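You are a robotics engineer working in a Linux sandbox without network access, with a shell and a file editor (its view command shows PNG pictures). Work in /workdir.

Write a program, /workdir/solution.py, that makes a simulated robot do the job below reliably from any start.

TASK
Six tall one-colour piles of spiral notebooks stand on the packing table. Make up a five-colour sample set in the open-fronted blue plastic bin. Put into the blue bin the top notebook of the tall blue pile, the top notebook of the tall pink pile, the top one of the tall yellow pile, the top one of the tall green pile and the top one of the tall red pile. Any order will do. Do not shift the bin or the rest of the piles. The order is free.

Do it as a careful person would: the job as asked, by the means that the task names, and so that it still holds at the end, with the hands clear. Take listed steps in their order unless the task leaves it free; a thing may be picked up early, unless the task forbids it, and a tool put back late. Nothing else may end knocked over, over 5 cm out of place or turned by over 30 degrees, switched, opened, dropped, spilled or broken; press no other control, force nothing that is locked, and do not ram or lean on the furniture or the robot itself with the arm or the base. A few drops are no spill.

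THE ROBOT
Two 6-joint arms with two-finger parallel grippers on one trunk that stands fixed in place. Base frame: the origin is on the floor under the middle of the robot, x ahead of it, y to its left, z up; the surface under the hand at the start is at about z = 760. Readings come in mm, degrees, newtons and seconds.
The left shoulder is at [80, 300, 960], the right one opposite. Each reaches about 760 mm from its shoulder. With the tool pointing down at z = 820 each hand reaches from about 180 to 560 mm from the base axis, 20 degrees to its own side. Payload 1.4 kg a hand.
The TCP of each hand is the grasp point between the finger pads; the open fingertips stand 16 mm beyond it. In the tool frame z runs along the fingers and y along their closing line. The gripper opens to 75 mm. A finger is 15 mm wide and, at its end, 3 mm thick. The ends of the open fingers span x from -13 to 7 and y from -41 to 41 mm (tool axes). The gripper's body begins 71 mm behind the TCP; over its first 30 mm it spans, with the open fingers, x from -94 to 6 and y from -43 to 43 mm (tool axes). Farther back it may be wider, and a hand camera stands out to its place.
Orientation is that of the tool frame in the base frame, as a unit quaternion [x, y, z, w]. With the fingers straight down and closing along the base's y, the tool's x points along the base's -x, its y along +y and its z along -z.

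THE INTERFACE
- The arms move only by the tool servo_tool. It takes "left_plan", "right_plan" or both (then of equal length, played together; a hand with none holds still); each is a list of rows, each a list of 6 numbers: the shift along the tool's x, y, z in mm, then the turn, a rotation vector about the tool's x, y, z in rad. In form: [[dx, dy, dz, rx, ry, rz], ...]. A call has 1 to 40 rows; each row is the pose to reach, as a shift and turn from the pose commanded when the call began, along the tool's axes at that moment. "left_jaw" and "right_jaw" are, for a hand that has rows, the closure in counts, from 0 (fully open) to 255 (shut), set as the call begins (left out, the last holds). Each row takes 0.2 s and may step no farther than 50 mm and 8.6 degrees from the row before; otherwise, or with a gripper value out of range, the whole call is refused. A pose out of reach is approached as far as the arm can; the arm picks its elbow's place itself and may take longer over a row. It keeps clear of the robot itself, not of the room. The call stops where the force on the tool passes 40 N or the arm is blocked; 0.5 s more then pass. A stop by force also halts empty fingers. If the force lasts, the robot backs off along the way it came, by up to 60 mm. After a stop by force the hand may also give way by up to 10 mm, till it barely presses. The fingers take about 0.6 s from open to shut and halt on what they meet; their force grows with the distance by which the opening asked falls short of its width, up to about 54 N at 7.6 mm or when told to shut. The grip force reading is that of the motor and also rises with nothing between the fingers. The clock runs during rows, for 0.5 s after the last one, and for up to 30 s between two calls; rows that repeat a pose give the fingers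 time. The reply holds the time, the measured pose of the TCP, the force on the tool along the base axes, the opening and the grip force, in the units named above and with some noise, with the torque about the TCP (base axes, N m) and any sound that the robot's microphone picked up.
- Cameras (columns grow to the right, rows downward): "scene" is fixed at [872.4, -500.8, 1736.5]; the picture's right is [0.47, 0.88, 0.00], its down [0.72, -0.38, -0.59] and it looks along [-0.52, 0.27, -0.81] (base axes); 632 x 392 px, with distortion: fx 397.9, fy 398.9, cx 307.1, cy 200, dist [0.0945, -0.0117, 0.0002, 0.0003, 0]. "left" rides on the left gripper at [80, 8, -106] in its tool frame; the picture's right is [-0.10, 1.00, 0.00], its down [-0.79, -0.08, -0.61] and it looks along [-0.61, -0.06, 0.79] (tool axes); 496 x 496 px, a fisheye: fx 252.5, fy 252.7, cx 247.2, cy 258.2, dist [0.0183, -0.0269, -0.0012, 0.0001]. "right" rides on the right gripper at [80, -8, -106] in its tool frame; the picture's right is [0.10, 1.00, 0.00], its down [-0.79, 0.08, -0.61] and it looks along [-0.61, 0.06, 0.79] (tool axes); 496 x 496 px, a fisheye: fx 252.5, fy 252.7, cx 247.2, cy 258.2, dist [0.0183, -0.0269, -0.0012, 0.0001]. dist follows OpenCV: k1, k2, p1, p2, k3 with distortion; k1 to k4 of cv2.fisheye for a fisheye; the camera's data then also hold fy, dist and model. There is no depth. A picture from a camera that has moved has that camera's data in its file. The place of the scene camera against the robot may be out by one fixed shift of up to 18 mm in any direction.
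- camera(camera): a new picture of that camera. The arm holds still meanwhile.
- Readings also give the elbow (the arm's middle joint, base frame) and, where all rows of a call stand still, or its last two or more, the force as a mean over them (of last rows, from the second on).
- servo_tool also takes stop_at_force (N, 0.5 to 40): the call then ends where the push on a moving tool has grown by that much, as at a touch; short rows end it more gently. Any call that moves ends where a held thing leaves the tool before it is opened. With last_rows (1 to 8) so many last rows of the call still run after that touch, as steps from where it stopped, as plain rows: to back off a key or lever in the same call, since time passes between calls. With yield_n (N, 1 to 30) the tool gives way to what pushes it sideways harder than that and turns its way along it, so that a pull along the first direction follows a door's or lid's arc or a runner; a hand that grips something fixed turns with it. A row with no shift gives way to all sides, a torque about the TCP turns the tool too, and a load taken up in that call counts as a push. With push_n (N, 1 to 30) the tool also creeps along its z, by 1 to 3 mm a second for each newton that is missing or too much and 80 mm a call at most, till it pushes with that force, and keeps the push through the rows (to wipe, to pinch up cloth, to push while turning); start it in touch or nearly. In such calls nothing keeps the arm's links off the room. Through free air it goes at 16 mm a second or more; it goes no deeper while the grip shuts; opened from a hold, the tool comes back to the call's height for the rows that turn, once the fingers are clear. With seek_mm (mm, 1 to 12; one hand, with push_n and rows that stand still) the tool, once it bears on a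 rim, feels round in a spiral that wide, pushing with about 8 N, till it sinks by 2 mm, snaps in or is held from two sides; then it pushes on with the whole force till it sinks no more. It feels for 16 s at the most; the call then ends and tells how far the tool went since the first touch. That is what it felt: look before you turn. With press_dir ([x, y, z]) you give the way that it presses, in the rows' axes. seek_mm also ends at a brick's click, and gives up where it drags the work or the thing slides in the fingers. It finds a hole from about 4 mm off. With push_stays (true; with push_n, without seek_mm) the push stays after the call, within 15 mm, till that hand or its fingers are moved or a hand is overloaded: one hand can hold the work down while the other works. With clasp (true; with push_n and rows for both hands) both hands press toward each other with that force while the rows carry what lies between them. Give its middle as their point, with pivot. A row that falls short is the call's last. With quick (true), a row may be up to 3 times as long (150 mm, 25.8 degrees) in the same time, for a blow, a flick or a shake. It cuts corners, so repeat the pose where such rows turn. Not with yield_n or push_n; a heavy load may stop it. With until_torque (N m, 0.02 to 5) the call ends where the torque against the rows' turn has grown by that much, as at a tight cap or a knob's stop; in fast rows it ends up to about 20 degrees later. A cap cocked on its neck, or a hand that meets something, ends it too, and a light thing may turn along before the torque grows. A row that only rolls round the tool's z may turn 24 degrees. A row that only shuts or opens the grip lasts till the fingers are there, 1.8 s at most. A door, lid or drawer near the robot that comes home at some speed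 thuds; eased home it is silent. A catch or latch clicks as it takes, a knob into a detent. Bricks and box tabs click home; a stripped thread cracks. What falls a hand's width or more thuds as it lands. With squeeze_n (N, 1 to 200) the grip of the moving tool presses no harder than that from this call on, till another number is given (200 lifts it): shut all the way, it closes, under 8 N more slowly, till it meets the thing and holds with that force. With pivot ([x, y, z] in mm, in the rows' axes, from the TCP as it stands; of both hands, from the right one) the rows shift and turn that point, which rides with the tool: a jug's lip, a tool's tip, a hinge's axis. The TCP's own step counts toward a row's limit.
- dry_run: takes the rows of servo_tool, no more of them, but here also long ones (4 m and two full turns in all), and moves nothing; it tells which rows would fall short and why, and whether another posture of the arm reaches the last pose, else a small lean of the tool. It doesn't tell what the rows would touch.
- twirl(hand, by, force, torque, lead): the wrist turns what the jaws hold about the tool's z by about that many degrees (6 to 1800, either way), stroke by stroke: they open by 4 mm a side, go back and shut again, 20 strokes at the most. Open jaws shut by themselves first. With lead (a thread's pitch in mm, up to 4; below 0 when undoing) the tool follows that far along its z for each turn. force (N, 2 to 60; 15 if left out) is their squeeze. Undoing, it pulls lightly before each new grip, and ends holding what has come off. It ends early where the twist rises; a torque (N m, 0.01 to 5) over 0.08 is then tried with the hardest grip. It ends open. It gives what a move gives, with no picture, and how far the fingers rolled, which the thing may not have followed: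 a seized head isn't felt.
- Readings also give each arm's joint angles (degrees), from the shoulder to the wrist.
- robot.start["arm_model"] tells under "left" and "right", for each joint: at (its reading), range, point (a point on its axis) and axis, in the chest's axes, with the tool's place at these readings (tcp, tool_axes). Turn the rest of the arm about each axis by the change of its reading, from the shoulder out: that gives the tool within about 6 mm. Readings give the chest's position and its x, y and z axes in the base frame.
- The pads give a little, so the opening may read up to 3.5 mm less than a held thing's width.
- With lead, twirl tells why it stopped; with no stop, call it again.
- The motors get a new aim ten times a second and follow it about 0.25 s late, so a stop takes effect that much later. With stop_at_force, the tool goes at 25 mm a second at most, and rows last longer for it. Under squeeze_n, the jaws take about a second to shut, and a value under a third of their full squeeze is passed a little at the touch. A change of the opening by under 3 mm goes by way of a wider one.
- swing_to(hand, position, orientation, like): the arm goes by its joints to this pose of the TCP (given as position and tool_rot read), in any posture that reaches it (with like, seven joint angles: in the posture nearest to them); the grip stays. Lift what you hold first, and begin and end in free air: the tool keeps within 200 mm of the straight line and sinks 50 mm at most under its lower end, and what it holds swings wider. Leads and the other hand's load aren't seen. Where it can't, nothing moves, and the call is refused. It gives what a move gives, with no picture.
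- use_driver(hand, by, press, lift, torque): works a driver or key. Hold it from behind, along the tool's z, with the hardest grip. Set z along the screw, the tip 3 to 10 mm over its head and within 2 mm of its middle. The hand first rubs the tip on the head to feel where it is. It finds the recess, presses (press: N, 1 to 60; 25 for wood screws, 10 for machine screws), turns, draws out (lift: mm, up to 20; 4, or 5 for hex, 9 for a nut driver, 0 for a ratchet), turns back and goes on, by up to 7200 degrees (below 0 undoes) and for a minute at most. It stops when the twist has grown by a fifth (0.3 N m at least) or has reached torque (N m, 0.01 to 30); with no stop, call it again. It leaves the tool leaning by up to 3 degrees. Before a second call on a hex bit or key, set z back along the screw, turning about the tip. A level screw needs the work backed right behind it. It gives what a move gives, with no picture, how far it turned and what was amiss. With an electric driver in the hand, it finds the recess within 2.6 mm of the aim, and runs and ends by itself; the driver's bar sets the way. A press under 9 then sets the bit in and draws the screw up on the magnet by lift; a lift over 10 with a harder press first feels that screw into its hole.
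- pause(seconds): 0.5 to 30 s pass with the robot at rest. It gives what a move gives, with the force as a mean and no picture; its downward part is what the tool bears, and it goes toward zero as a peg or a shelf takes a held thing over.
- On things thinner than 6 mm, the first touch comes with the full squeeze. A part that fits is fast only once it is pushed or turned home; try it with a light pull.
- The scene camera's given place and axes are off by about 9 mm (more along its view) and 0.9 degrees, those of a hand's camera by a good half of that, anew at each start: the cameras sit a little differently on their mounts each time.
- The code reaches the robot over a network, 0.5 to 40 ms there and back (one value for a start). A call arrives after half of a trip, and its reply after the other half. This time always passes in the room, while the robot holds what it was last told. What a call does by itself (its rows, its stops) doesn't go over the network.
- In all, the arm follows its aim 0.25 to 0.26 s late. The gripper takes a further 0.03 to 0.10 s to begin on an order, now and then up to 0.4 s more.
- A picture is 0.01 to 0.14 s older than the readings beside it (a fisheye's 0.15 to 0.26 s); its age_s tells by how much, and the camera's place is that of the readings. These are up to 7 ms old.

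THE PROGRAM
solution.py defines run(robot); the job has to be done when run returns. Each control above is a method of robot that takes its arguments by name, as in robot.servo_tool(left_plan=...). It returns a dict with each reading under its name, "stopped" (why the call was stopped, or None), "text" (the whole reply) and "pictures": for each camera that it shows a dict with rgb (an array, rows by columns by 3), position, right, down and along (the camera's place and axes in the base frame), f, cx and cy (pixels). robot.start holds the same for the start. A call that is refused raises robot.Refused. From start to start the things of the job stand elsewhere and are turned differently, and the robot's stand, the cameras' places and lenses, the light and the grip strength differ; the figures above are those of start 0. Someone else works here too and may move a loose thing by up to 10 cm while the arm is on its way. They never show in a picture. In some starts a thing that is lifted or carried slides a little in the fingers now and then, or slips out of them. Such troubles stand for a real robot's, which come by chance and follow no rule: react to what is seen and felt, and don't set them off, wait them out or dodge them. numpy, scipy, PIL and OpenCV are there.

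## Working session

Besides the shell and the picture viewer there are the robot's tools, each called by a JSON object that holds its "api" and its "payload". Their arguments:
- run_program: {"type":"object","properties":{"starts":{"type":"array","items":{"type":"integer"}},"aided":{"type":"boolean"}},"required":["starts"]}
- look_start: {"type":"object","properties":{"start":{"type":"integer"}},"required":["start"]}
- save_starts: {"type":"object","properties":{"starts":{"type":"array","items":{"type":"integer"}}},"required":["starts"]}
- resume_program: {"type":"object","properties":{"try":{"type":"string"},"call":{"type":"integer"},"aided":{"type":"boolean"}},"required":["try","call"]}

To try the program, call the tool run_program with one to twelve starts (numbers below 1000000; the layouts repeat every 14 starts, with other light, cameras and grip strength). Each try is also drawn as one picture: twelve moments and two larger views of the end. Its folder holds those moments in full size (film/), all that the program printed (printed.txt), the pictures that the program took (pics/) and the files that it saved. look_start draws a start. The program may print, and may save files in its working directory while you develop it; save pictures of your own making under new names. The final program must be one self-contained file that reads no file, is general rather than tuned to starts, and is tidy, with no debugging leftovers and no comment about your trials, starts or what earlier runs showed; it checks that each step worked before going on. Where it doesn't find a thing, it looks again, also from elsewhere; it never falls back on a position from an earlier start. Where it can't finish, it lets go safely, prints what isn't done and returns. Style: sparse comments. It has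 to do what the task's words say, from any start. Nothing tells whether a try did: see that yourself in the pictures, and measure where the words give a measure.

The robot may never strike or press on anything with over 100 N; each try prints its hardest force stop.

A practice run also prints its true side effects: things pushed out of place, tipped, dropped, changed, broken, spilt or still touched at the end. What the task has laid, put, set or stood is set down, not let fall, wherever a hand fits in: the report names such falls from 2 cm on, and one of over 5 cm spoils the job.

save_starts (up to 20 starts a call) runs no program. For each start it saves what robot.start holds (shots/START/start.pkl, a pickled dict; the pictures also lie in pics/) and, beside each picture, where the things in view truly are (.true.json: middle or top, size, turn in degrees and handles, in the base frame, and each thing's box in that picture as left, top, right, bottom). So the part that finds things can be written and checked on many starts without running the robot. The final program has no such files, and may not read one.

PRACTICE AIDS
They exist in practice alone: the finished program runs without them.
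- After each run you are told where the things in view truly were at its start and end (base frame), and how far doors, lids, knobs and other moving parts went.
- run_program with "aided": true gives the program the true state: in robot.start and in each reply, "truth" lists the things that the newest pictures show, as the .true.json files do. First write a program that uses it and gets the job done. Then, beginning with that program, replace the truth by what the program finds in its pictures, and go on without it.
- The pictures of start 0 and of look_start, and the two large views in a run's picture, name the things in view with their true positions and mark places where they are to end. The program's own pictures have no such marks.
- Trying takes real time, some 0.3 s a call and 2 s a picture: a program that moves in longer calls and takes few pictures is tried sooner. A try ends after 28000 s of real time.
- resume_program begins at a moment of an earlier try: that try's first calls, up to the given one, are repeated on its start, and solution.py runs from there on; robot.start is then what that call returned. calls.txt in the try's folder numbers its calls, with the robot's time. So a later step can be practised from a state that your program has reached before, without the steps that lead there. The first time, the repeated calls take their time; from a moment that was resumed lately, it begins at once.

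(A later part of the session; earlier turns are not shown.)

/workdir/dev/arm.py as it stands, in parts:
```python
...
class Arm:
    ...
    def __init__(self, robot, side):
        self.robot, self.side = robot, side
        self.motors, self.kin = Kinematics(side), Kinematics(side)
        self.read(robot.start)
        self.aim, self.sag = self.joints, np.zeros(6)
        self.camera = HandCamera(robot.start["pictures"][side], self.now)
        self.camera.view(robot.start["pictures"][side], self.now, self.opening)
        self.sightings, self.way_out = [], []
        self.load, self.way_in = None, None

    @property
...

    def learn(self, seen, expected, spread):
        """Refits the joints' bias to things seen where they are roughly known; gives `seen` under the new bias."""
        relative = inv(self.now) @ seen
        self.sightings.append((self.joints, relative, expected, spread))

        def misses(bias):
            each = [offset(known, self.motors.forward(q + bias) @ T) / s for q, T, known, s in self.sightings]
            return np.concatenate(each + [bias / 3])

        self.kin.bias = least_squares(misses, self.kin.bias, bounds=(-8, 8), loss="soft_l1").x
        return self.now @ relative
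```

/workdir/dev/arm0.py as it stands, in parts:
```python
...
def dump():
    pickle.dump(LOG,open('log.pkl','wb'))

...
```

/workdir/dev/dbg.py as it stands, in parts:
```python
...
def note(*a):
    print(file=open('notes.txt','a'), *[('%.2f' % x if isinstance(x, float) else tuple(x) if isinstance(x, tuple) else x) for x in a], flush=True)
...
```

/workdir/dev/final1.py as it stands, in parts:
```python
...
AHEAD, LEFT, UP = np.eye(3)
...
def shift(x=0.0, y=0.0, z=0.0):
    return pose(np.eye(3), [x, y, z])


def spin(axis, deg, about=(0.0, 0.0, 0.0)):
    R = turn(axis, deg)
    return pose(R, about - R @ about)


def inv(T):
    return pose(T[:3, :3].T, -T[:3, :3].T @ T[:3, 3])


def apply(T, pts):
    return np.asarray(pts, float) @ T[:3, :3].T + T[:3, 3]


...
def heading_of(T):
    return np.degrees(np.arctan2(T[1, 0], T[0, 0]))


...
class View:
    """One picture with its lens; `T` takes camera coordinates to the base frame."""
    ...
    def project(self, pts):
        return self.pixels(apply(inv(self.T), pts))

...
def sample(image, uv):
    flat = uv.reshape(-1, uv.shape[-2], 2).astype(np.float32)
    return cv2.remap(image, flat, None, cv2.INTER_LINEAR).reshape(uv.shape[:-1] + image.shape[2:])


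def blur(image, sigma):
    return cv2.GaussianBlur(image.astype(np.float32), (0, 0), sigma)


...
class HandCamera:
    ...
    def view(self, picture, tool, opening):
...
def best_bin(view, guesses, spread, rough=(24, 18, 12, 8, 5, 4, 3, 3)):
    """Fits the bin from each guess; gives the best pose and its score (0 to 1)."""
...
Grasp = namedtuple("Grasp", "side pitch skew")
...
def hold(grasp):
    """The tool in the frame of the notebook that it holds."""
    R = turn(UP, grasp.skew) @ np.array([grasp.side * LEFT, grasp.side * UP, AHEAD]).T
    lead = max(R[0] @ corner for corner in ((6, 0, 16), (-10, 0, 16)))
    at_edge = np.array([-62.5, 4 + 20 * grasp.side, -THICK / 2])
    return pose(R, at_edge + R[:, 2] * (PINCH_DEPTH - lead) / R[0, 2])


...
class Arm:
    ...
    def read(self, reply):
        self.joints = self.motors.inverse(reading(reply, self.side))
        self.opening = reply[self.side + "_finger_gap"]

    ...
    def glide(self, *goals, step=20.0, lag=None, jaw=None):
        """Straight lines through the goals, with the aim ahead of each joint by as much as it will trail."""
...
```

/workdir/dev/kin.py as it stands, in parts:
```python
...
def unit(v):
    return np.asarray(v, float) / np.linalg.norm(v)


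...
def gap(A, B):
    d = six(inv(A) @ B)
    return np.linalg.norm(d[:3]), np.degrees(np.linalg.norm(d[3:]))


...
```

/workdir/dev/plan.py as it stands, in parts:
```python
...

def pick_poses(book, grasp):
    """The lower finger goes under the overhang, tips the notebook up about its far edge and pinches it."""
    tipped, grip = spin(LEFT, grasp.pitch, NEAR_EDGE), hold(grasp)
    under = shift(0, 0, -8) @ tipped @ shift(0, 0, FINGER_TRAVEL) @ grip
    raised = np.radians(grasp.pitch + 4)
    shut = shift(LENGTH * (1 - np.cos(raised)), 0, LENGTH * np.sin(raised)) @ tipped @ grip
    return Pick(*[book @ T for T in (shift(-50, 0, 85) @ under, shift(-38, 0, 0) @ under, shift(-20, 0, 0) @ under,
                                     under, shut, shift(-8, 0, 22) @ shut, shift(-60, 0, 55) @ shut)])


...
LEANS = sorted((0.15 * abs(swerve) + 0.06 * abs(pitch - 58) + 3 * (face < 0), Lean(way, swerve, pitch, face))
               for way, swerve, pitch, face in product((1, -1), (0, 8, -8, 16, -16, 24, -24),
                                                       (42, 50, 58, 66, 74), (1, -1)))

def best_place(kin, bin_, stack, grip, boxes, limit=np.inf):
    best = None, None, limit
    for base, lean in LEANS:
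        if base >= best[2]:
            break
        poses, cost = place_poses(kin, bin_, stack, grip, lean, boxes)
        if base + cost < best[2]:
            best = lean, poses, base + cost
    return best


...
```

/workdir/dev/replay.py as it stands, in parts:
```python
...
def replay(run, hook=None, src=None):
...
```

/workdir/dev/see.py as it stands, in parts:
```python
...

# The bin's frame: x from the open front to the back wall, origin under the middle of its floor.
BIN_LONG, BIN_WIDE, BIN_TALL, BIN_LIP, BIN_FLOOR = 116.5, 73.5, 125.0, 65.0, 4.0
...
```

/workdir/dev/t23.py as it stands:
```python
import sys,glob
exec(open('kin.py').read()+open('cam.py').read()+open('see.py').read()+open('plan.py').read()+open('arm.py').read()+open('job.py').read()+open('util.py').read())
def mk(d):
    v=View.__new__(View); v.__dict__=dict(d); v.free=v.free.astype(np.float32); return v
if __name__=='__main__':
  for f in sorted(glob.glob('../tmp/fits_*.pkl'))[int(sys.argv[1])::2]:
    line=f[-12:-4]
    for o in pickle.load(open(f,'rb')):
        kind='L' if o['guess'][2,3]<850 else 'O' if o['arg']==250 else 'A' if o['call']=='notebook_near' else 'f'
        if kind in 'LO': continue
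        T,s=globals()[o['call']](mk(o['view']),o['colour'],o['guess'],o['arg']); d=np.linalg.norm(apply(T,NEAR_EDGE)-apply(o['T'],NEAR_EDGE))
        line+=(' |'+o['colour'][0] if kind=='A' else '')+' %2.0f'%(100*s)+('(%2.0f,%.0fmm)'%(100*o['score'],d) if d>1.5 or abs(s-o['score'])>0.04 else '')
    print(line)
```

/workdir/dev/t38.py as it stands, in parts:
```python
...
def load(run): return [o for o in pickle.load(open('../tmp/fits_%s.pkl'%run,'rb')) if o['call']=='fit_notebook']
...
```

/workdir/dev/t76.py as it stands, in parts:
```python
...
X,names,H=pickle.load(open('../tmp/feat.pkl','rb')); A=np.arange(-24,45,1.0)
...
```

```bash
cd /workdir/dev && cat t63.py t70.py replay.py util.py; ls ../tmp/*.pkl | tr '\n' ' '; ls ../runs | tr '\n' ' ' | tail -c 1500; cat ../runs/021_start147/notes.txt | head -30
```

```text
# bin search on all wide pictures of runs
__name__='x'; exec(open('t23.py').read())
cv2.setNumThreads(1)
for d in sorted(glob.glob('../runs/01[38]_*'))[int(sys.argv[1])::2]:
    L=pickle.load(open(d+'/log.pkl','rb')); line=d[-12:]
    b=[u for u in L[0][1]['truth'] if u['name']=='parts bin'][0]; TB=pose(turn(UP,b['yaw']+90),b['centre'][:2]+[760])
    looks=[r['pictures'] for k,r in L if k=='look']
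    v=View(looks[0]['scene']); books=find_piles(v); line+=' piles %d'%len(books)
    for v in [v]+([View(looks[2]['left'])] if '122' in d else []):
        T,s=bin_anywhere(v,books); line+=' %.2f %s'%(s,None if T is None else np.round(gap(T,TB)))
    print(line,flush=True)
__name__='x'; exec(open('t23.py').read())
import re
ims=[]
for run,tb in (('020_start147',(457,362,100)),('020_start155',(321,-118,180)),('020_start145',(434,160,-89)),('021_start147',(457,362,100))):
    f=sorted(glob.glob(f'../runs/{run}/pics/*_scene.png'))[1]
    v=View(loadpic(f[:-4])); books=find_piles(v)
    T,s=bin_anywhere(v,books)
    Tt=pose(turn(UP,tb[2]+90),[tb[0],tb[1],760])
    print(run,f[-13:],list(books),s,offset(Tt,T))
    for flip in (0,180):
        T2,s2=best_bin(v,[Tt@spin(UP,flip)],[60,60,10,1,1,40]); print('  flip',flip,s2,offset(Tt,T2))
    im=big(v,5); draw(im,v,T,BIN_E(),(0,0,255),5)
    c=(v.project(apply(Tt,[0,0,60]))*5).astype(int); ims.append(im[c[1]-200:c[1]+200,c[0]-280:c[0]+280])
cv2.imwrite('../tmp/a.png',np.vstack([np.hstack(ims[:2]),np.hstack(ims[2:])]))
import pickle,glob,sys,os
def replay(run, hook=None, src=None):
    d=glob.glob('/workdir/runs/%s*'%run)[0]; L=pickle.load(open(d+'/log.pkl','rb'))
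    code=open(src or d+'/solution.py').read(); G={}
    os.chdir('/workdir/tmp'); exec(code,G); G['note']=lambda *a:None
    class R:
        start=L[0][1]; Refused=RuntimeError; i=0
        def nxt(s,k):
            s.i+=1
            if s.i>=len(L) or L[s.i][0]!=k: raise EOFError(s.i)
            return L[s.i][1]
        def servo_tool(s,**k): return s.nxt('move')
        def camera(s,**k): return s.nxt('look')
    r=R()
    if hook: hook(G,r)
    try: G['_run'](G['Spy'](r))
    except Exception as e: print('end',repr(e))
    os.chdir('/workdir/dev'); return G,L
if __name__=='__main__':
  for run in sys.argv[1:]:
    obs=[]
    def hook(G,r):
        last={}
        look=G['Arm'].look
        def l2(s):
            v=look(s); v.tool=s.now.copy(); v.side=s.side; v.i=r.i; return v
        G['Arm'].look=l2
        for name in ('fit_notebook','fit_bin'):
            def wrap(f,name):
                def g(view,c,guess,*a):
                    T,sc=f(view,c,guess,*a)
                    if hasattr(view,'tool'): obs.append(dict(i=view.i,side=view.side,tool=view.tool,what=c if name=='fit_notebook' else 'bin',guess=guess,T=T,score=sc,mount=G['inv'](view.tool)@view.T,free=view.free>0.5))
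                    return T,sc
                return g
            G[name]=wrap(G[name],name)
    replay(run,hook); pickle.dump(obs,open('/workdir/tmp/obs_%s.pkl'%run,'wb')); print(run,len(obs))
import pickle, json, sys
from mont import mont
np.set_printoptions(precision=1,suppress=True,linewidth=200)
def box_edges(size):
    s=np.array(size)/2; E=[]
    for ax in range(3):
        o=[i for i in range(3) if i!=ax]
        for a in (-1,1):
            for b in (-1,1):
                p=np.zeros(3); p[o[0]]=a*s[o[0]]; p[o[1]]=b*s[o[1]]; q=p.copy(); p[ax]=-s[ax]; q[ax]=s[ax]; E.append((p,q))
    return E
def draw(im,view,T,edges,col,k=1):
    for p,q in edges:
        uv=(view.project(apply(T,np.linspace(p,q,12)))+0.5)*k-0.5
        cv2.polylines(im,[np.round(np.clip(uv,-1e4,1e4)*16).astype(np.int32)],False,col,1,cv2.LINE_AA,4)
def big(view,k): return cv2.resize(view.rgb[:,:,::-1],None,fx=k,fy=k,interpolation=cv2.INTER_CUBIC)
def truthT(t): return pose(turn(UP,t['yaw']),t['centre'])
def loadpic(f):
    p=json.load(open(f+'.json')); p['rgb']=cv2.imread(f+'.png')[:,:,::-1].copy(); return p
BOOK_E=[(np.array(a)+[0,3,-4],np.array(b)+[0,3,-4]) for a,b in box_edges([125,76,8])]
def BIN_E(): return [(w[i-1],w[i]) for w in bin_walls()[:4] for i in range(4)]
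def truth(i):
    th=json.load(open(f'../shots/{i}/pics/000_scene.true.json'))['things']
    b=[t for t in th if t['name']=='parts bin'][0]
    nb=[t for t in th if t['name']=='spiral notebook'][:5]
    B={c:pose(turn(UP,t['yaw']-90),np.array(t['centre'])+[0,0,4]) for c,t in zip(['blue','pink','yellow','red','green'],nb)}
    return B,pose(turn(UP,b['yaw']+90),b['centre'][:2]+[760])
LAY=[0,1,2,3,5,6,7,8,9,10,12,13]
../tmp/bins_009_start0.pkl ../tmp/bins_010_start12.pkl ../tmp/bins_010_start13.pkl ../tmp/bins_010_start2.pkl ../tmp/bins_010_start5.pkl ../tmp/bins_010_start6.pkl ../tmp/bins_010_start8.pkl ../tmp/bins_010_start9.pkl ../tmp/bins_013_start101.pkl ../tmp/bins_013_start103.pkl ../tmp/bins_013_start104.pkl ../tmp/bins_013_start105.pkl ../tmp/bins_013_start106.pkl ../tmp/bins_013_start107.pkl ../tmp/bins_013_start108.pkl ../tmp/bins_013_start110.pkl ../tmp/bins_013_start111.pkl ../tmp/bins_013_start112.pkl ../tmp/bins_013_start113.pkl ../tmp/bins_013_start114.pkl ../tmp/bprep_013_start101.pkl ../tmp/bprep_013_start103.pkl ../tmp/bprep_013_start104.pkl ../tmp/bprep_013_start105.pkl ../tmp/bprep_013_start106.pkl ../tmp/bprep_013_start107.pkl ../tmp/bprep_013_start108.pkl ../tmp/bprep_013_start110.pkl ../tmp/bprep_013_start111.pkl ../tmp/bprep_013_start112.pkl ../tmp/bprep_013_start113.pkl ../tmp/bprep_013_start114.pkl ../tmp/cons_013_start101.pkl ../tmp/cons_013_start103.pkl ../tmp/cons_013_start104.pkl ../tmp/cons_013_start105.pkl ../tmp/cons_013_start106.pkl ../tmp/cons_013_start107.pkl ../tmp/cons_013_start108.pkl ../tmp/cons_013_start110.pkl ../tmp/cons_013_start111.pkl ../tmp/cons_013_start112.pkl ../tmp/cons_013_start113.pkl ../tmp/cons_013_start114.pkl ../tmp/feat.pkl ../tmp/fits2_018_start119.pkl ../tmp/fits2_019_start133.pkl ../tmp/fits2_021_start148.pkl ../tmp/fits2_021_start155.pkl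 ../tmp/fits_009_start7.pkl ../tmp/fits_010_start10.pkl ../tmp/fits_010_start12.pkl ../tmp/fits_010_start13.pkl ../tmp/fits_010_start2.pkl ../tmp/fits_010_start5.pkl ../tmp/fits_010_start6.pkl ../tmp/fits_010_start8.pkl ../tmp/fits_010_start9.pkl ../tmp/held.pkl ../tmp/held_high.pkl ../tmp/lags.pkl ../tmp/obs_007_start3.pkl ../tmp/obs_008_start0.pkl ../tmp/obs_008_start1.pkl ../tmp/obs_008_start7.pkl ../tmp/picks.pkl ../tmp/prep_009_start7.pkl ../tmp/prep_010_start12.pkl ../tmp/prep_010_start2.pkl ../tmp/prep_010_start5.pkl ../tmp/prep_010_start6.pkl ../tmp/prep_010_start8.pkl ../tmp/prep_010_start9.pkl ../tmp/ref0.pkl ../tmp/ref1.pkl ../tmp/res.pkl ../tmp/set_013_start101.pkl ../tmp/set_013_start103.pkl ../tmp/set_013_start104.pkl ../tmp/set_013_start105.pkl ../tmp/set_013_start106.pkl ../tmp/set_013_start107.pkl ../tmp/set_013_start108.pkl ../tmp/set_013_start110.pkl ../tmp/set_013_start111.pkl ../tmp/set_013_start112.pkl ../tmp/set_013_start113.pkl ../tmp/set_013_start114.pkl ../tmp/set_018_start115.pkl ../tmp/set_018_start117.pkl ../tmp/set_018_start118.pkl ../tmp/set_018_start119.pkl ../tmp/set_018_start120.pkl ../tmp/set_018_start121.pkl ../tmp/set_018_start122.pkl ../tmp/set_018_start124.pkl ../tmp/set_018_start125.pkl ../tmp/set_018_start126.pkl ../tmp/set_018_start127.pkl ../tmp/set_018_start128.pkl ../tmp/set_019_start119.pkl ../tmp/set_019_start122.pkl ../tmp/set_019_start133.pkl ../tmp/set_019_start136.pkl ../tmp/set_019_start139.pkl ../tmp/set_019_start140.pkl ../tmp/set_019_start141.pkl ../tmp/set_019_start142.pkl ../tmp/set_021_start145.pkl ../tmp/set_021_start147.pkl ../tmp/set_021_start148.pkl ../tmp/set_021_start155.pkl ../tmp/wb.pkl 002_start3 003_start3 004_start3 005_start3 006_start3 007_start3 008_start0 008_start1 008_start7 009_start0 009_start7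 010_start10 010_start12 010_start13 010_start2 010_start5 010_start6 010_start8 010_start9 013_start101 013_start103 013_start104 013_start105 013_start106 013_start107 013_start108 013_start110 013_start111 013_start112 013_start113 013_start114 014_start104 015_start104 016_start104 017_start104 018_start115 018_start117 018_start118 018_start119 018_start120 018_start121 018_start122 018_start124 018_start125 018_start126 018_start127 018_start128 019_start119 019_start122 019_start133 019_start136 019_start139 019_start140 019_start141 019_start142 020_start143 020_start145 020_start146 020_start147 020_start148 020_start149 020_start150 020_start152 020_start153 020_start154 020_start155 020_start156 021_start145 021_start147 021_start148 021_start155 022_start155   true bin ([457.0, 362.0, 822.0], 100.0)
survey 0.66 ['blue', 'pink', 'yellow', 'green', 'red']
choose left (1, 15, 0) 5.52
bin 0.79 [-8.9 26.6  6.5  2.6 -6.5  1.8]
   bias [-0.8  1.  -0.4  0.8  2.4 -0.5] [ 0.   0.  -0.5  0.5 -4.8  0. ]
choose left (1, 15, 0) 5.52
above blue left (1, 15, 0) 0.74 [-37.3 -15.1   5.7  -2.5  -4.   -0.5]
   bias [ 0.7  1.5 -1.1  1.9  3.3  0.5] [-29.3  -0.3   0.8  -1.2  -3.2  -0.2] [708.2 -40.8 912.8]
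sight 0.86 [-4.4  2.3  2.  -1.2  1.8 -1. ]
before [ 1.5 -0.3  2.2  0.2 -0.   0.3]
sight 0.84 [ 2.7  3.7  0.5 -0.1  0.   0.1]
edge [ 1.9 -0.9  2.7  0.4  0.1  0.4]
sight 0.82 [ 0.8 -0.8 -1.3 -0.1 -0.2  0.1]
under [ 0.8 -0.9 -1.4] [ 2.   0.2  1.8 -0.2 -0.1 -0.3]
gap 7.80
  true away [662.0, -19.0, 978.0] 16 [954.0, 1001.0] [-15.   -4.   73.9]
(1, 0, 58, 1) 3
bin 0.75 [ 0.   9.8  2.   0.7  0.  -0.6]
   bias [ 0.7  1.4 -0.9  1.7  3.6  0.3] [ 0.   0.   1.   0.3  0.1 -0. ]
(1, 0, 58, 1) 3
bin 0.45 [13.5  2.9 -9.3 -0.5 -0.1 -1.1]
anywhere 0.34
find_bin 0.71
SETBACK blue the bin was not where it had seemed to be
(-1, 0, 66, 1) 5
bin 0.95 [ 14.5 -15.6   3.8   0.4  -0.   -3. ]
   bias [ 0.6  2.1 -1.3  1.2  3.4 -0.1] [ 0.   0.   1.8  0.4  0.2 -0. ]
(-1, 0, 66, 1) 5
bin 0.88 [ 2.8 -3.  -2.1  0.1  0.  -0. ]
   bias [ 0.4  2.1 -1.4  1.3  3.3 -0.2] [ 0.   0.  -0.3  0.4  0.2 -0. ]
```

```bash
cd /workdir/dev && cat > t81.py <<'E'
# collect bin_near calls
import pickle,glob,sys
import numpy as np
from replay import replay
runs=[d.split('/')[-1] for p in ('018_*','019_*','021_*') for d in sorted(glob.glob('/workdir/runs/'+p))]
for run in runs[int(sys.argv[1])::2]:
    obs=[]; L0=pickle.load(open('/workdir/runs/%s/log.pkl'%run,'rb'))
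    def hook(G,r):
        f=G['bin_near']
        def g(view,guess,radius,spread):
            T,sc=f(view,guess,radius,spread)
            v=dict(view.__dict__); v['free']=v['free']>0.5
            tb=[u for k,rr in L0[:r.i+1] for u in (rr.get('truth') or []) if u['name']=='parts bin'][-1]
            obs.append(dict(i=r.i,view=v,guess=guess.copy(),T=T,score=sc,radius=radius,spread=spread,truth=(tb['centre'],tb['yaw'])))
            return T,sc
        G['bin_near']=g
    replay(run,hook)
    pickle.dump(obs,open('/workdir/tmp/bn_%s.pkl'%run,'wb')); print(run,len(obs),end='; ',flush=True)
E
(OMP_NUM_THREADS=1 python3 t81.py 0 > ../tmp/o0 2>&1 & OMP_NUM_THREADS=1 python3 t81.py 1 > ../tmp/o1 2>&1; wait); grep -v '^All\|^blue\|^pink\|^yellow\|^green\|^red' ../tmp/o0 ../tmp/o1 | cut -c1-200 | tail -30
```

```text
../tmp/o0:018_start115 16; All five notebooks lie in the bin.
../tmp/o0:018_start118 17; All five notebooks lie in the bin.
../tmp/o0:018_start120 17; blue: no arm reaches both the notebook and the bin
../tmp/o0:Not seen in the bin: blue, pink, yellow, green, red
../tmp/o0:018_start122 0; All five notebooks lie in the bin.
../tmp/o0:018_start125 16; yellow: the right arm stopped in row 8 (right hand): the held thing left the tool; the commanded pose is now the measured one
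../tmp/o0:018_start127 17; All five notebooks lie in the bin.
../tmp/o0:019_start119 16; pink: lost sight of the notebook
../tmp/o0:019_start133 16; All five notebooks lie in the bin.
../tmp/o0:019_start139 16; All five notebooks lie in the bin.
../tmp/o0:019_start141 17; All five notebooks lie in the bin.
../tmp/o0:021_start145 16; yellow: its pile is nowhere to be seen
../tmp/o0:Not seen in the bin: yellow
../tmp/o0:021_start148 14; 
../tmp/o1:018_start117 17; yellow: lost sight of the notebook
../tmp/o1:Not seen in the bin: yellow
../tmp/o1:018_start119 13; All five notebooks lie in the bin.
../tmp/o1:018_start121 17; All five notebooks lie in the bin.
../tmp/o1:018_start124 17; All five notebooks lie in the bin.
../tmp/o1:018_start126 16; All five notebooks lie in the bin.
../tmp/o1:018_start128 17; All five notebooks lie in the bin.
../tmp/o1:019_start122 16; All five notebooks lie in the bin.
../tmp/o1:019_start136 16; red: the right arm stopped in row 8 (right hand): the held thing left the tool; the commanded pose is now the measured one
../tmp/o1:019_start140 16; All five notebooks lie in the bin.
../tmp/o1:019_start142 16; blue: the bin was not where it had seemed to be
../tmp/o1:021_start147 18; yellow: its pile is nowhere to be seen
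../tmp/o1:021_start155 17; 
```

```bash
cd /workdir/dev && cat > t82.py <<'E'
__name__='x'; exec(open('t23.py').read())
import time
cv2.setNumThreads(1)
res=[]
for f in sorted(glob.glob('../tmp/bn_*.pkl'))[int(sys.argv[1])::2]:
    for n,o in enumerate(pickle.load(open(f,'rb'))):
        if o['T'] is None: continue
        v=mk(o['view']); t=time.time()
        T2,s2=best_bin(v,[o['T']@spin(UP,180)@shift(x) for x in (-25,25)],o['spread'])
        wrong=abs((heading_of(o['T'])-o['truth'][1]-90+180)%360-180)>90
        res.append(dict(run=f[10:-4],i=o['i'],radius=o['radius'],first=o['spread'][0]==30,s=o['score'],s2=s2,wrong=wrong,t=time.time()-t))
pickle.dump(res,open('../tmp/flip%s.pkl'%sys.argv[1],'wb'))
E
(OMP_NUM_THREADS=1 python3 t82.py 0 & OMP_NUM_THREADS=1 python3 t82.py 1; wait); python3 - <<'E'
import pickle,numpy as np
R=sum([pickle.load(open('/workdir/tmp/flip%d.pkl'%i,'rb')) for i in (0,1)],[])
print(len(R),np.mean([r['t'] for r in R]))
for r in R:
    if r['wrong'] or r['s']-r['s2']<0.08: print(r['run'],r['i'],r['radius'],r['first'],'%.2f %.2f'%(r['s'],r['s2']),r['wrong'])
for key in ((90,True),(90,False),(0,False),(45,False)):
    S=[r for r in R if (r['radius'],r['first'])==key and not r['wrong']]
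    print(key,len(S),np.percentile([r['s'] for r in S],[0,5,50]).round(2),np.percentile([r['s']-r['s2'] for r in S],[0,5,25,50]).round(2))
E
```

```text
374 0.05956559640201018
018_start115 89 90 False 0.86 0.84 False
018_start118 57 90 False 0.86 0.87 False
018_start118 84 90 False 0.83 0.76 False
018_start118 111 90 False 0.81 0.73 False
018_start120 22 90 False 0.88 0.89 False
018_start120 50 90 False 0.92 0.90 False
018_start120 107 90 False 0.83 0.81 False
018_start127 32 45 False 0.84 0.78 False
018_start127 59 45 False 0.78 0.71 False
018_start127 119 90 False 0.81 0.80 False
018_start127 147 90 False 0.75 0.72 False
019_start119 38 45 False 0.91 0.84 False
019_start119 55 90 False 0.93 0.87 False
019_start119 83 90 False 0.85 0.79 False
019_start133 7 90 True 0.90 0.83 False
019_start133 35 45 False 0.81 0.75 False
019_start141 105 90 False 0.82 0.79 False
019_start141 133 90 False 0.71 0.68 False
021_start145 25 90 False 0.90 0.83 False
021_start145 56 90 False 0.91 0.85 False
021_start148 22 90 False 0.85 0.89 False
021_start148 49 90 False 0.89 0.86 False
021_start148 125 90 False 0.78 0.81 False
018_start117 54 90 False 0.92 0.87 False
018_start119 38 45 False 0.91 0.84 False
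018_start119 68 45 False 0.84 0.76 False
018_start119 103 45 False 0.82 0.74 False
018_start121 7 90 True 0.91 0.84 False
018_start121 110 90 False 0.86 0.81 False
018_start121 139 90 False 0.83 0.78 False
018_start124 22 90 False 0.89 0.83 False
018_start124 107 90 False 0.87 0.82 False
018_start126 25 90 False 0.84 0.85 False
018_start126 36 45 False 0.87 0.79 False
018_start126 51 90 False 0.91 0.88 False
018_start126 81 90 False 0.87 0.83 False
018_start126 84 0 False 0.79 0.73 False
018_start126 109 90 False 0.85 0.83 False
018_start126 113 0 False 0.79 0.72 False
018_start126 138 90 False 0.81 0.79 False
018_start126 151 45 False 0.74 0.73 False
019_start122 13 90 True 0.93 0.85 False
019_start122 54 90 False 0.90 0.86 False
019_start122 80 90 False 0.84 0.81 False
019_start122 108 90 False 0.86 0.80 False
019_start122 137 90 False 0.75 0.70 False
019_start122 149 45 False 0.69 0.68 False
019_start136 7 90 True 0.91 0.84 False
019_start136 34 45 False 0.86 0.81 False
019_start136 48 90 False 0.93 0.85 False
019_start136 75 90 False 0.86 0.80 False
019_start136 105 90 False 0.86 0.80 False
019_start136 131 90 False 0.81 0.76 False
019_start136 143 45 False 0.73 0.74 False
019_start140 48 90 False 0.82 0.80 False
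019_start140 77 90 False 0.77 0.78 False
019_start140 106 90 False 0.82 0.79 False
019_start140 156 90 False 0.78 0.81 False
019_start140 159 0 False 0.73 0.73 False
019_start140 168 45 False 0.73 0.71 False
019_start142 7 90 True 0.81 0.79 False
019_start142 36 45 False 0.74 0.78 False
019_start142 53 90 False 0.87 0.83 False
019_start142 63 45 False 0.75 0.74 False
021_start147 7 90 True 0.79 0.90 True
021_start147 23 90 False 0.75 0.93 True
021_start147 26 0 False 0.45 0.62 True
021_start147 31 90 False 0.95 0.90 False
021_start147 43 45 False 0.84 0.77 False
021_start147 58 90 False 0.94 0.87 False
021_start155 59 45 False 0.69 0.62 False
021_start155 95 90 False 0.83 0.77 False
021_start155 123 90 False 0.79 0.73 False
021_start155 151 90 False 0.77 0.72 False
(90, True) 32 [0.75 0.81 0.87] [0.02 0.07 0.11 0.18]
(90, False) 113 [0.71 0.77 0.86] [-0.04 -0.01  0.05  0.1 ]
(0, False) 113 [0.66 0.69 0.85] [0.   0.11 0.23 0.29]
(45, False) 113 [0.69 0.73 0.82] [-0.04  0.04  0.11  0.2 ]
```

```bash
cd /workdir/dev && cat > sw.py <<'E'
def swivelled(grip, deg):
    """The grip after the notebook has turned between the pads."""
    return grip @ spin(LEFT, -deg, (-2.0, 0.0, 8.0))


def swivel_cues(view, tool, grip, angles):
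    image = np.log(blur(view.rgb, 0.8) + 12)
    spiral_shows = apply(grip @ inv(tool), view.T[:3, 3])[1] < 0
    near, far, half = (-38.0, 41.0, 5.0) if spiral_shows else (41.0, -35.0, 4.0)
    droops, slides = np.arange(-21, 21.1, 1.5), np.arange(-4, 11.0)
    strips = np.array([[[(x, near, share * droop - 4 + z) for x, share in ((-52, 0.1), (62.5, 1))] for z in (-half, half)]
                       for droop in droops])
    heels = np.array([[(slide - 62.5, far + np.sign(near) * y, z) for y in (0, 10)]
                      for slide in slides for z in (-5.5, -4, -2.5)])

    def normed(v):
        return v / np.linalg.norm(v, axis=-1, keepdims=True)

    def contrast(uv, step):
        return np.linalg.norm(sample(image, uv + step) - sample(image, uv - step), axis=-1)

    def ending(corner, inward, stations):
        """The change in colour across a corner, and how rough the strip is inside it."""
        line = corner[:, None] + inward[:, None] * np.array(stations)[:, None]
        beside = 1.5 * inward[:, None, ::-1] * [1, -1]
        change = np.linalg.norm(np.diff(sample(image, np.stack([line - beside, line + beside])), axis=2), axis=-1)
        return change[..., 0].min(0), change[..., 1:].mean((0, 2))

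    out = []
    for deg in angles:
        book = tool @ inv(swivelled(grip, deg))
        start, tip = np.moveaxis(view.project(apply(book, strips)), 2, 0)
        run = (tip - start).mean(1)
        length, across = np.linalg.norm(run, axis=1) / 20, 1.8 * normed(tip[:, 1] - tip[:, 0])[:, None, None]
        rims = start[:, :, None] + (tip - start)[:, :, None] * np.linspace(0, 1, 50)[:, None]
        shade = sample(image, rims.mean(1))
        shade -= np.median(shade[:, :16], 1, keepdims=True)
        even = np.exp(-shade.var(-1) / 0.12 ** 2 - (shade.mean(-1) / 0.7) ** 2)
        edged = np.minimum(contrast(rims, across) / 0.25, 1).mean(1)
        last = tip[:, :, None] - normed(run)[:, None, None] * np.arange(2, 15, 2)[:, None]
        flanks = np.log(np.minimum(contrast(last, across).mean(-1), 0.6) + 0.05).mean(-1)
        step, rough = ending(tip.mean(1), -normed(run), (-3, 2, 6, 10, 14))
        heel, inner = np.moveaxis(view.project(apply(book, heels)), 1, 0)
        heel_step, heel_rough = ending(heel, normed(inner - heel), (-2, 2, 6, 10, 14))
        stub = (np.log((np.minimum(heel_step, 0.5) + 0.03) / (heel_rough + 0.12)) - ((heels[:, 0, 0] + 60) / 7) ** 2).max()
        out.append(np.stack([length, length * (even * edged).mean(-1), np.log(np.minimum(step, 0.6) + 0.05), np.log(rough + 0.1),
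                             stub + 0 * length, np.log1p((droops / 5) ** 2), flanks], -1))
    return np.array(out)
E
cat > t83.py <<'E'
__name__='x'; exec(open('t23.py').read()); exec(open('sw.py').read())
import time
H=pickle.load(open('../tmp/held_high.pkl','rb'))
A=np.arange(-24,45,1.0)
seen=set(); X=[]; t=time.time()
for h in H:
    key=(h['run'],h['k']); h['away']=key not in seen and h['run'][:3]!='020'; seen.add(key)
    v=View(h['pic']); v.T=h['mount']; X.append(swivel_cues(v,np.eye(4),hold(Grasp(*h['grasp'])),A).astype(np.float32))
print(len(H),(time.time()-t)/len(H))
pickle.dump((np.array(X),'L ae tip rough heel sway tside'.split(),[{k:h[k] for k in ('run','i','k','grasp','away')} for h in H]),open('../tmp/feat.pkl','wb'))
E
python3 t83.py && python3 t76.py all
```

```text
431 0.052863463448261164
21.2 {'L': -3.3, 'ae': 4.6, 'tip': 4.2, 'rough': -2.9, 'heel': 3.0, 'sway': -2.8, 'tside': 3.2} bad 1 close 12
[('0', 169, 'A', -3, 1.0), ('2', 61, '', -1, 1.7), ('8', 25, '', 1, 1.2), ('108', 72, 'A', 6, 0.3), ('115', 43, 'A', 5, 2.0), ('120', 77, 'A', -2, 1.0), ('125', 22, '', -1, 1.0), ('125', 51, '', 2, 1.7), ('119', 81, 'A', 2, 1.1), ('122', 78, 'A', 9, -0.4), ('136', 73, 'A', 3, 0.9), ('155', 48, '', 0, 1.2)]
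[('110', 21, 7, 5.0), ('110', 23, 8, 10.2), ('155', 80, 26, 10.4), ('155', 90, 33, 10.2), ('155', 92, 33, 7.7), ('155', 101, -17, 3.1)]
```

```bash
cd /workdir/dev && cat > t84.py <<'E'
# misses of glides within settle, by replay (vision results are recomputed)
import pickle,glob,sys
import numpy as np
from replay import replay
runs=[d.split('/')[-1] for p in ('019_*','021_*') for d in sorted(glob.glob('/workdir/runs/'+p))]
out=[]
for run in runs[int(sys.argv[1])::2]:
    def hook(G,r):
        def settle(self, goal, within, step=20.0, tries=4):
            for k in range(tries):
                if max(G['gap'](self.now, goal)) < within: return
                d0=G['gap'](self.now,goal)[0]
                self.glide(goal, step=step)
                out.append((run,r.i,within,step,k,d0,G['gap'](self.now,goal)[0],self.load is not None))
            if G['gap'](self.now, goal)[0] > within + 5: raise G['Setback']('x')
        G['Arm'].settle=settle
    replay(run,hook)
pickle.dump(out,open('/workdir/tmp/miss%s.pkl'%sys.argv[1],'wb'))
E
(OMP_NUM_THREADS=1 python3 t84.py 0 > ../tmp/o0 2>&1 & OMP_NUM_THREADS=1 python3 t84.py 1 > ../tmp/o1 2>&1; wait); python3 - <<'E'
import pickle,numpy as np
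R=sum([pickle.load(open('/workdir/tmp/miss%d.pkl'%i,'rb')) for i in (0,1)],[])
for key in sorted({(r[2],r[3],r[7]) for r in R}):
    S=[r for r in R if (r[2],r[3],r[7])==key]
    print(key,len(S),'dist',np.percentile([r[5] for r in S],[50,100]).round(),'miss',np.percentile([r[6] for r in S],[50,90,98,100]).round(1),'retries',sum(r[4]>0 for r in S))
print([(r[0][9:],r[1],r[2],round(r[6])) for r in R if r[6]>8])
E
sed -n 76,104p ../runs/020_start155/calls.txt | cut -c1-170
```

```text
(2, 10, False) 98 dist [13. 24.] miss [1.6 3.4 5.4 6.8] retries 38
(2.5, 8, False) 73 dist [20. 25.] miss [1.6 3.3 5.2 6.3] retries 13
(3, 8, False) 102 dist [27. 40.] miss [2.6 4.8 6.  7.9] retries 42
(3, 10, True) 71 dist [20. 28.] miss [1.7 3.2 4.8 5.6] retries 12
(4, 20, False) 71 dist [ 88. 111.] miss [2.4 4.1 5.2 7.5] retries 9
(5, 20.0, True) 63 dist [ 90. 110.] miss [2.5 4.3 7.4 8.4] retries 3
(6, 20.0, True) 46 dist [ 9. 31.] miss [1.5 3.  4.8 5.5] retries 0
[('139', 80, 5, 8)]
76 177.7 s servo_tool
77 178.8 s servo_tool
78 180.0 s servo_tool
79 182.2 s servo_tool
80 184.1 s servo_tool
81 184.2 s camera
82 186.1 s servo_tool
83 187.8 s servo_tool
84 187.8 s camera
85 189.1 s servo_tool
86 190.4 s servo_tool
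87 191.9 s servo_tool
88 193.2 s servo_tool
89 194.7 s servo_tool
90 197.4 s servo_tool
91 200.8 s servo_tool
92 200.8 s camera
93 208.6 s servo_tool
94 208.6 s camera
95 222.0 s servo_tool
96 222.0 s camera
97 230.0 s servo_tool
98 230.0 s camera
99 238.7 s servo_tool
100 240.6 s servo_tool
101 240.6 s camera
102 245.8 s servo_tool
103 245.8 s camera
104 251.9 s servo_tool
```

```bash
cd /workdir/dev && mkdir -p v1 && cp kin.py cam.py see.py plan.py arm.py job.py v1/ && python3 - <<'E'
import re
def sub(f,a,b,n=1):
    s=open(f).read(); assert s.count(a)==n,(f,a,s.count(a)); open(f,'w').write(s.replace(a,b))

# ---- swivel estimator
sub('see.py','''# The bin's frame: x from the open front''','''def end_of_strip(image, corner, inward, stations):
    """The change in colour across the end of a strip, and how rough the strip is short of it."""
    line = corner[:, None] + inward[:, None] * np.array(stations)[:, None]
    beside = 1.5 * inward[:, None, ::-1] * [1, -1]
    change = np.linalg.norm(np.diff(sample(image, np.stack([line - beside, line + beside])), axis=2), axis=-1)
    return change[..., 0].min(0), change[..., 1:].mean((0, 2))


def edge_on_scores(view, books):
    """How well each pose explains a held notebook, which shows as a long even strip and a stub by the fingers."""
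    image = np.log(blur(view.rgb, 0.8) + 12)
    spiral_shows = apply(inv(books[0]), view.T[:3, 3])[1] < 0
    near, far, half = (-38.0, 41.0, 5.0) if spiral_shows else (41.0, -35.0, 4.0)
    droops = np.arange(-21, 21.1, 1.5)
    strips = np.array([[[(-52, near, 0.1 * droop + z), (62.5, near, droop + z)] for z in (-4 - half, -4 + half)]
                       for droop in droops])
    stubs = np.array([[(x, far, z), (x, far + 10 * np.sign(near), z)]
                      for x in np.arange(-66.5, -52) for z in (-5.5, -4, -2.5)])

    def contrast(uv, step):
        return np.linalg.norm(sample(image, uv + step) - sample(image, uv - step), axis=-1)

    def strip_score(book):
        start, tip = np.moveaxis(view.project(apply(book, strips)), 2, 0)
        run, across = (tip - start).mean(1), 1.8 * unit(tip[:, 1] - tip[:, 0])[:, None, None]
        rims = start[:, :, None] + (tip - start)[:, :, None] * np.linspace(0, 1, 50)[:, None]
        shade = sample(image, rims.mean(1))
        shade -= np.median(shade[:, :16], 1, keepdims=True)
        even = np.exp(-shade.var(-1) / 0.12 ** 2 - (shade.mean(-1) / 0.7) ** 2)
        shown = (even * np.minimum(contrast(rims, across) / 0.25, 1).mean(1)).mean(-1)
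        last = tip[:, :, None] - unit(run)[:, None, None] * np.arange(2, 15, 2)[:, None]
        flanks = np.log(np.minimum(contrast(last, across).mean(-1), 0.6) + 0.05).mean(-1)
        step, rough = end_of_strip(image, tip.mean(1), -unit(run), (-3, 2, 6, 10, 14))
        ending = 1.4 * np.log(np.minimum(step, 0.6) + 0.05) - np.log(rough + 0.1) + 1.1 * flanks
        return (np.linalg.norm(run, axis=1) * (shown - 0.72) / 13 + ending - np.log1p((droops / 5) ** 2)).max()

    def stub_score(book):
        corner, inner = np.moveaxis(view.project(apply(book, stubs)), 1, 0)
        step, rough = end_of_strip(image, corner, unit(inner - corner), (-2, 2, 6, 10, 14))
        return (np.log((np.minimum(step, 0.5) + 0.03) / (rough + 0.12)) - ((stubs[:, 0, 0] + 60) / 7) ** 2).max()

    return np.array([strip_score(book) + stub_score(book) for book in books])


# The bin's frame: x from the open front''')
sub('kin.py','''np.asarray(v, float) / np.linalg.norm(v)''','''np.asarray(v, float) / np.linalg.norm(v, axis=-1, keepdims=True)''')
sub('plan.py','''def pick_poses(book, grasp):''','''def swivelled(grip, deg):
    """The grip after the notebook has turned between the pads."""
    return grip @ spin(LEFT, -deg, (-2.0, 0.0, 8.0))


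def pick_poses(book, grasp):''')
sub('plan.py','''def best_place(kin, bin_, stack, grip, boxes, limit=np.inf):
    best = None, None, limit
    for base, lean in LEANS:''','''def best_place(kin, bin_, stack, grip, boxes, limit=np.inf, favoured=None):
    best = None, None, limit
    for base, lean in sorted((base - 1.5 * (lean == favoured), lean) for base, lean in LEANS):''')

# ---- arm
sub('arm.py','''        self.load, self.way_in = None, None
''','''        self.load, self.pinched, self.way_in = None, None, None
''')
sub('arm.py','''            self.glide(goal, step=step)
        if gap(self.now, goal)[0] > within + 5:
''','''            self.glide(goal, step=step)
            if gap(self.now, goal)[0] > 14:
                break
        if gap(self.now, goal)[0] > within + 5:
''')
sub('arm.py','''    def learn(self, seen, expected, spread):''','''    def grip_in(self, view):
        """The grip that this picture shows; it counts as unchanged unless another one fits clearly better."""
        grips = [swivelled(self.pinched, deg) for deg in range(-24, 45)]
        change = np.array([gap(grip, self.load)[1] for grip in grips])
        best = np.argmax(edge_on_scores(view, [self.now @ inv(grip) for grip in grips]) + 0.7 * (change < 4.5))
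        note("grip", best - 24)
        return grips[best] if change[best] > 4.5 else self.load

    def learn(self, seen, expected, spread):''')
E
cat > t85.py <<'E'
__name__='x'; exec(open('t23.py').read())
H=pickle.load(open('../tmp/held_high.pkl','rb'))
A=np.arange(-24,45); out=[]
for h in H:
    v=View(h['pic']); v.T=h['mount']; g=hold(Grasp(*h['grasp']))
    s=edge_on_scores(v,[inv(swivelled(g,d)) for d in A]); e=A[(s+0.7*(abs(A)<4.5)).argmax()]
    out.append(e)
    if abs(e)>4: print(h['run'],h['i'],e,round(s.max()-s[abs(A)<4.5].max(),1))
print(np.unique(out,return_counts=True))
E
python3 t85.py
```

```text
010_start6 134 5 1.3
013_start110 21 7 2.4
013_start110 23 8 4.2
020_start155 80 26 4.0
020_start155 90 33 4.9
020_start155 92 33 5.2
020_start155 101 -17 1.0
(array([-17,  -4,  -3,  -2,  -1,   0,   1,   2,   3,   4,   5,   7,   8,  26,  33]), array([  1,   6,  18,  40,  74, 124,  77,  55,  23,   7,   1,   1,   1,   1,   2]))
```

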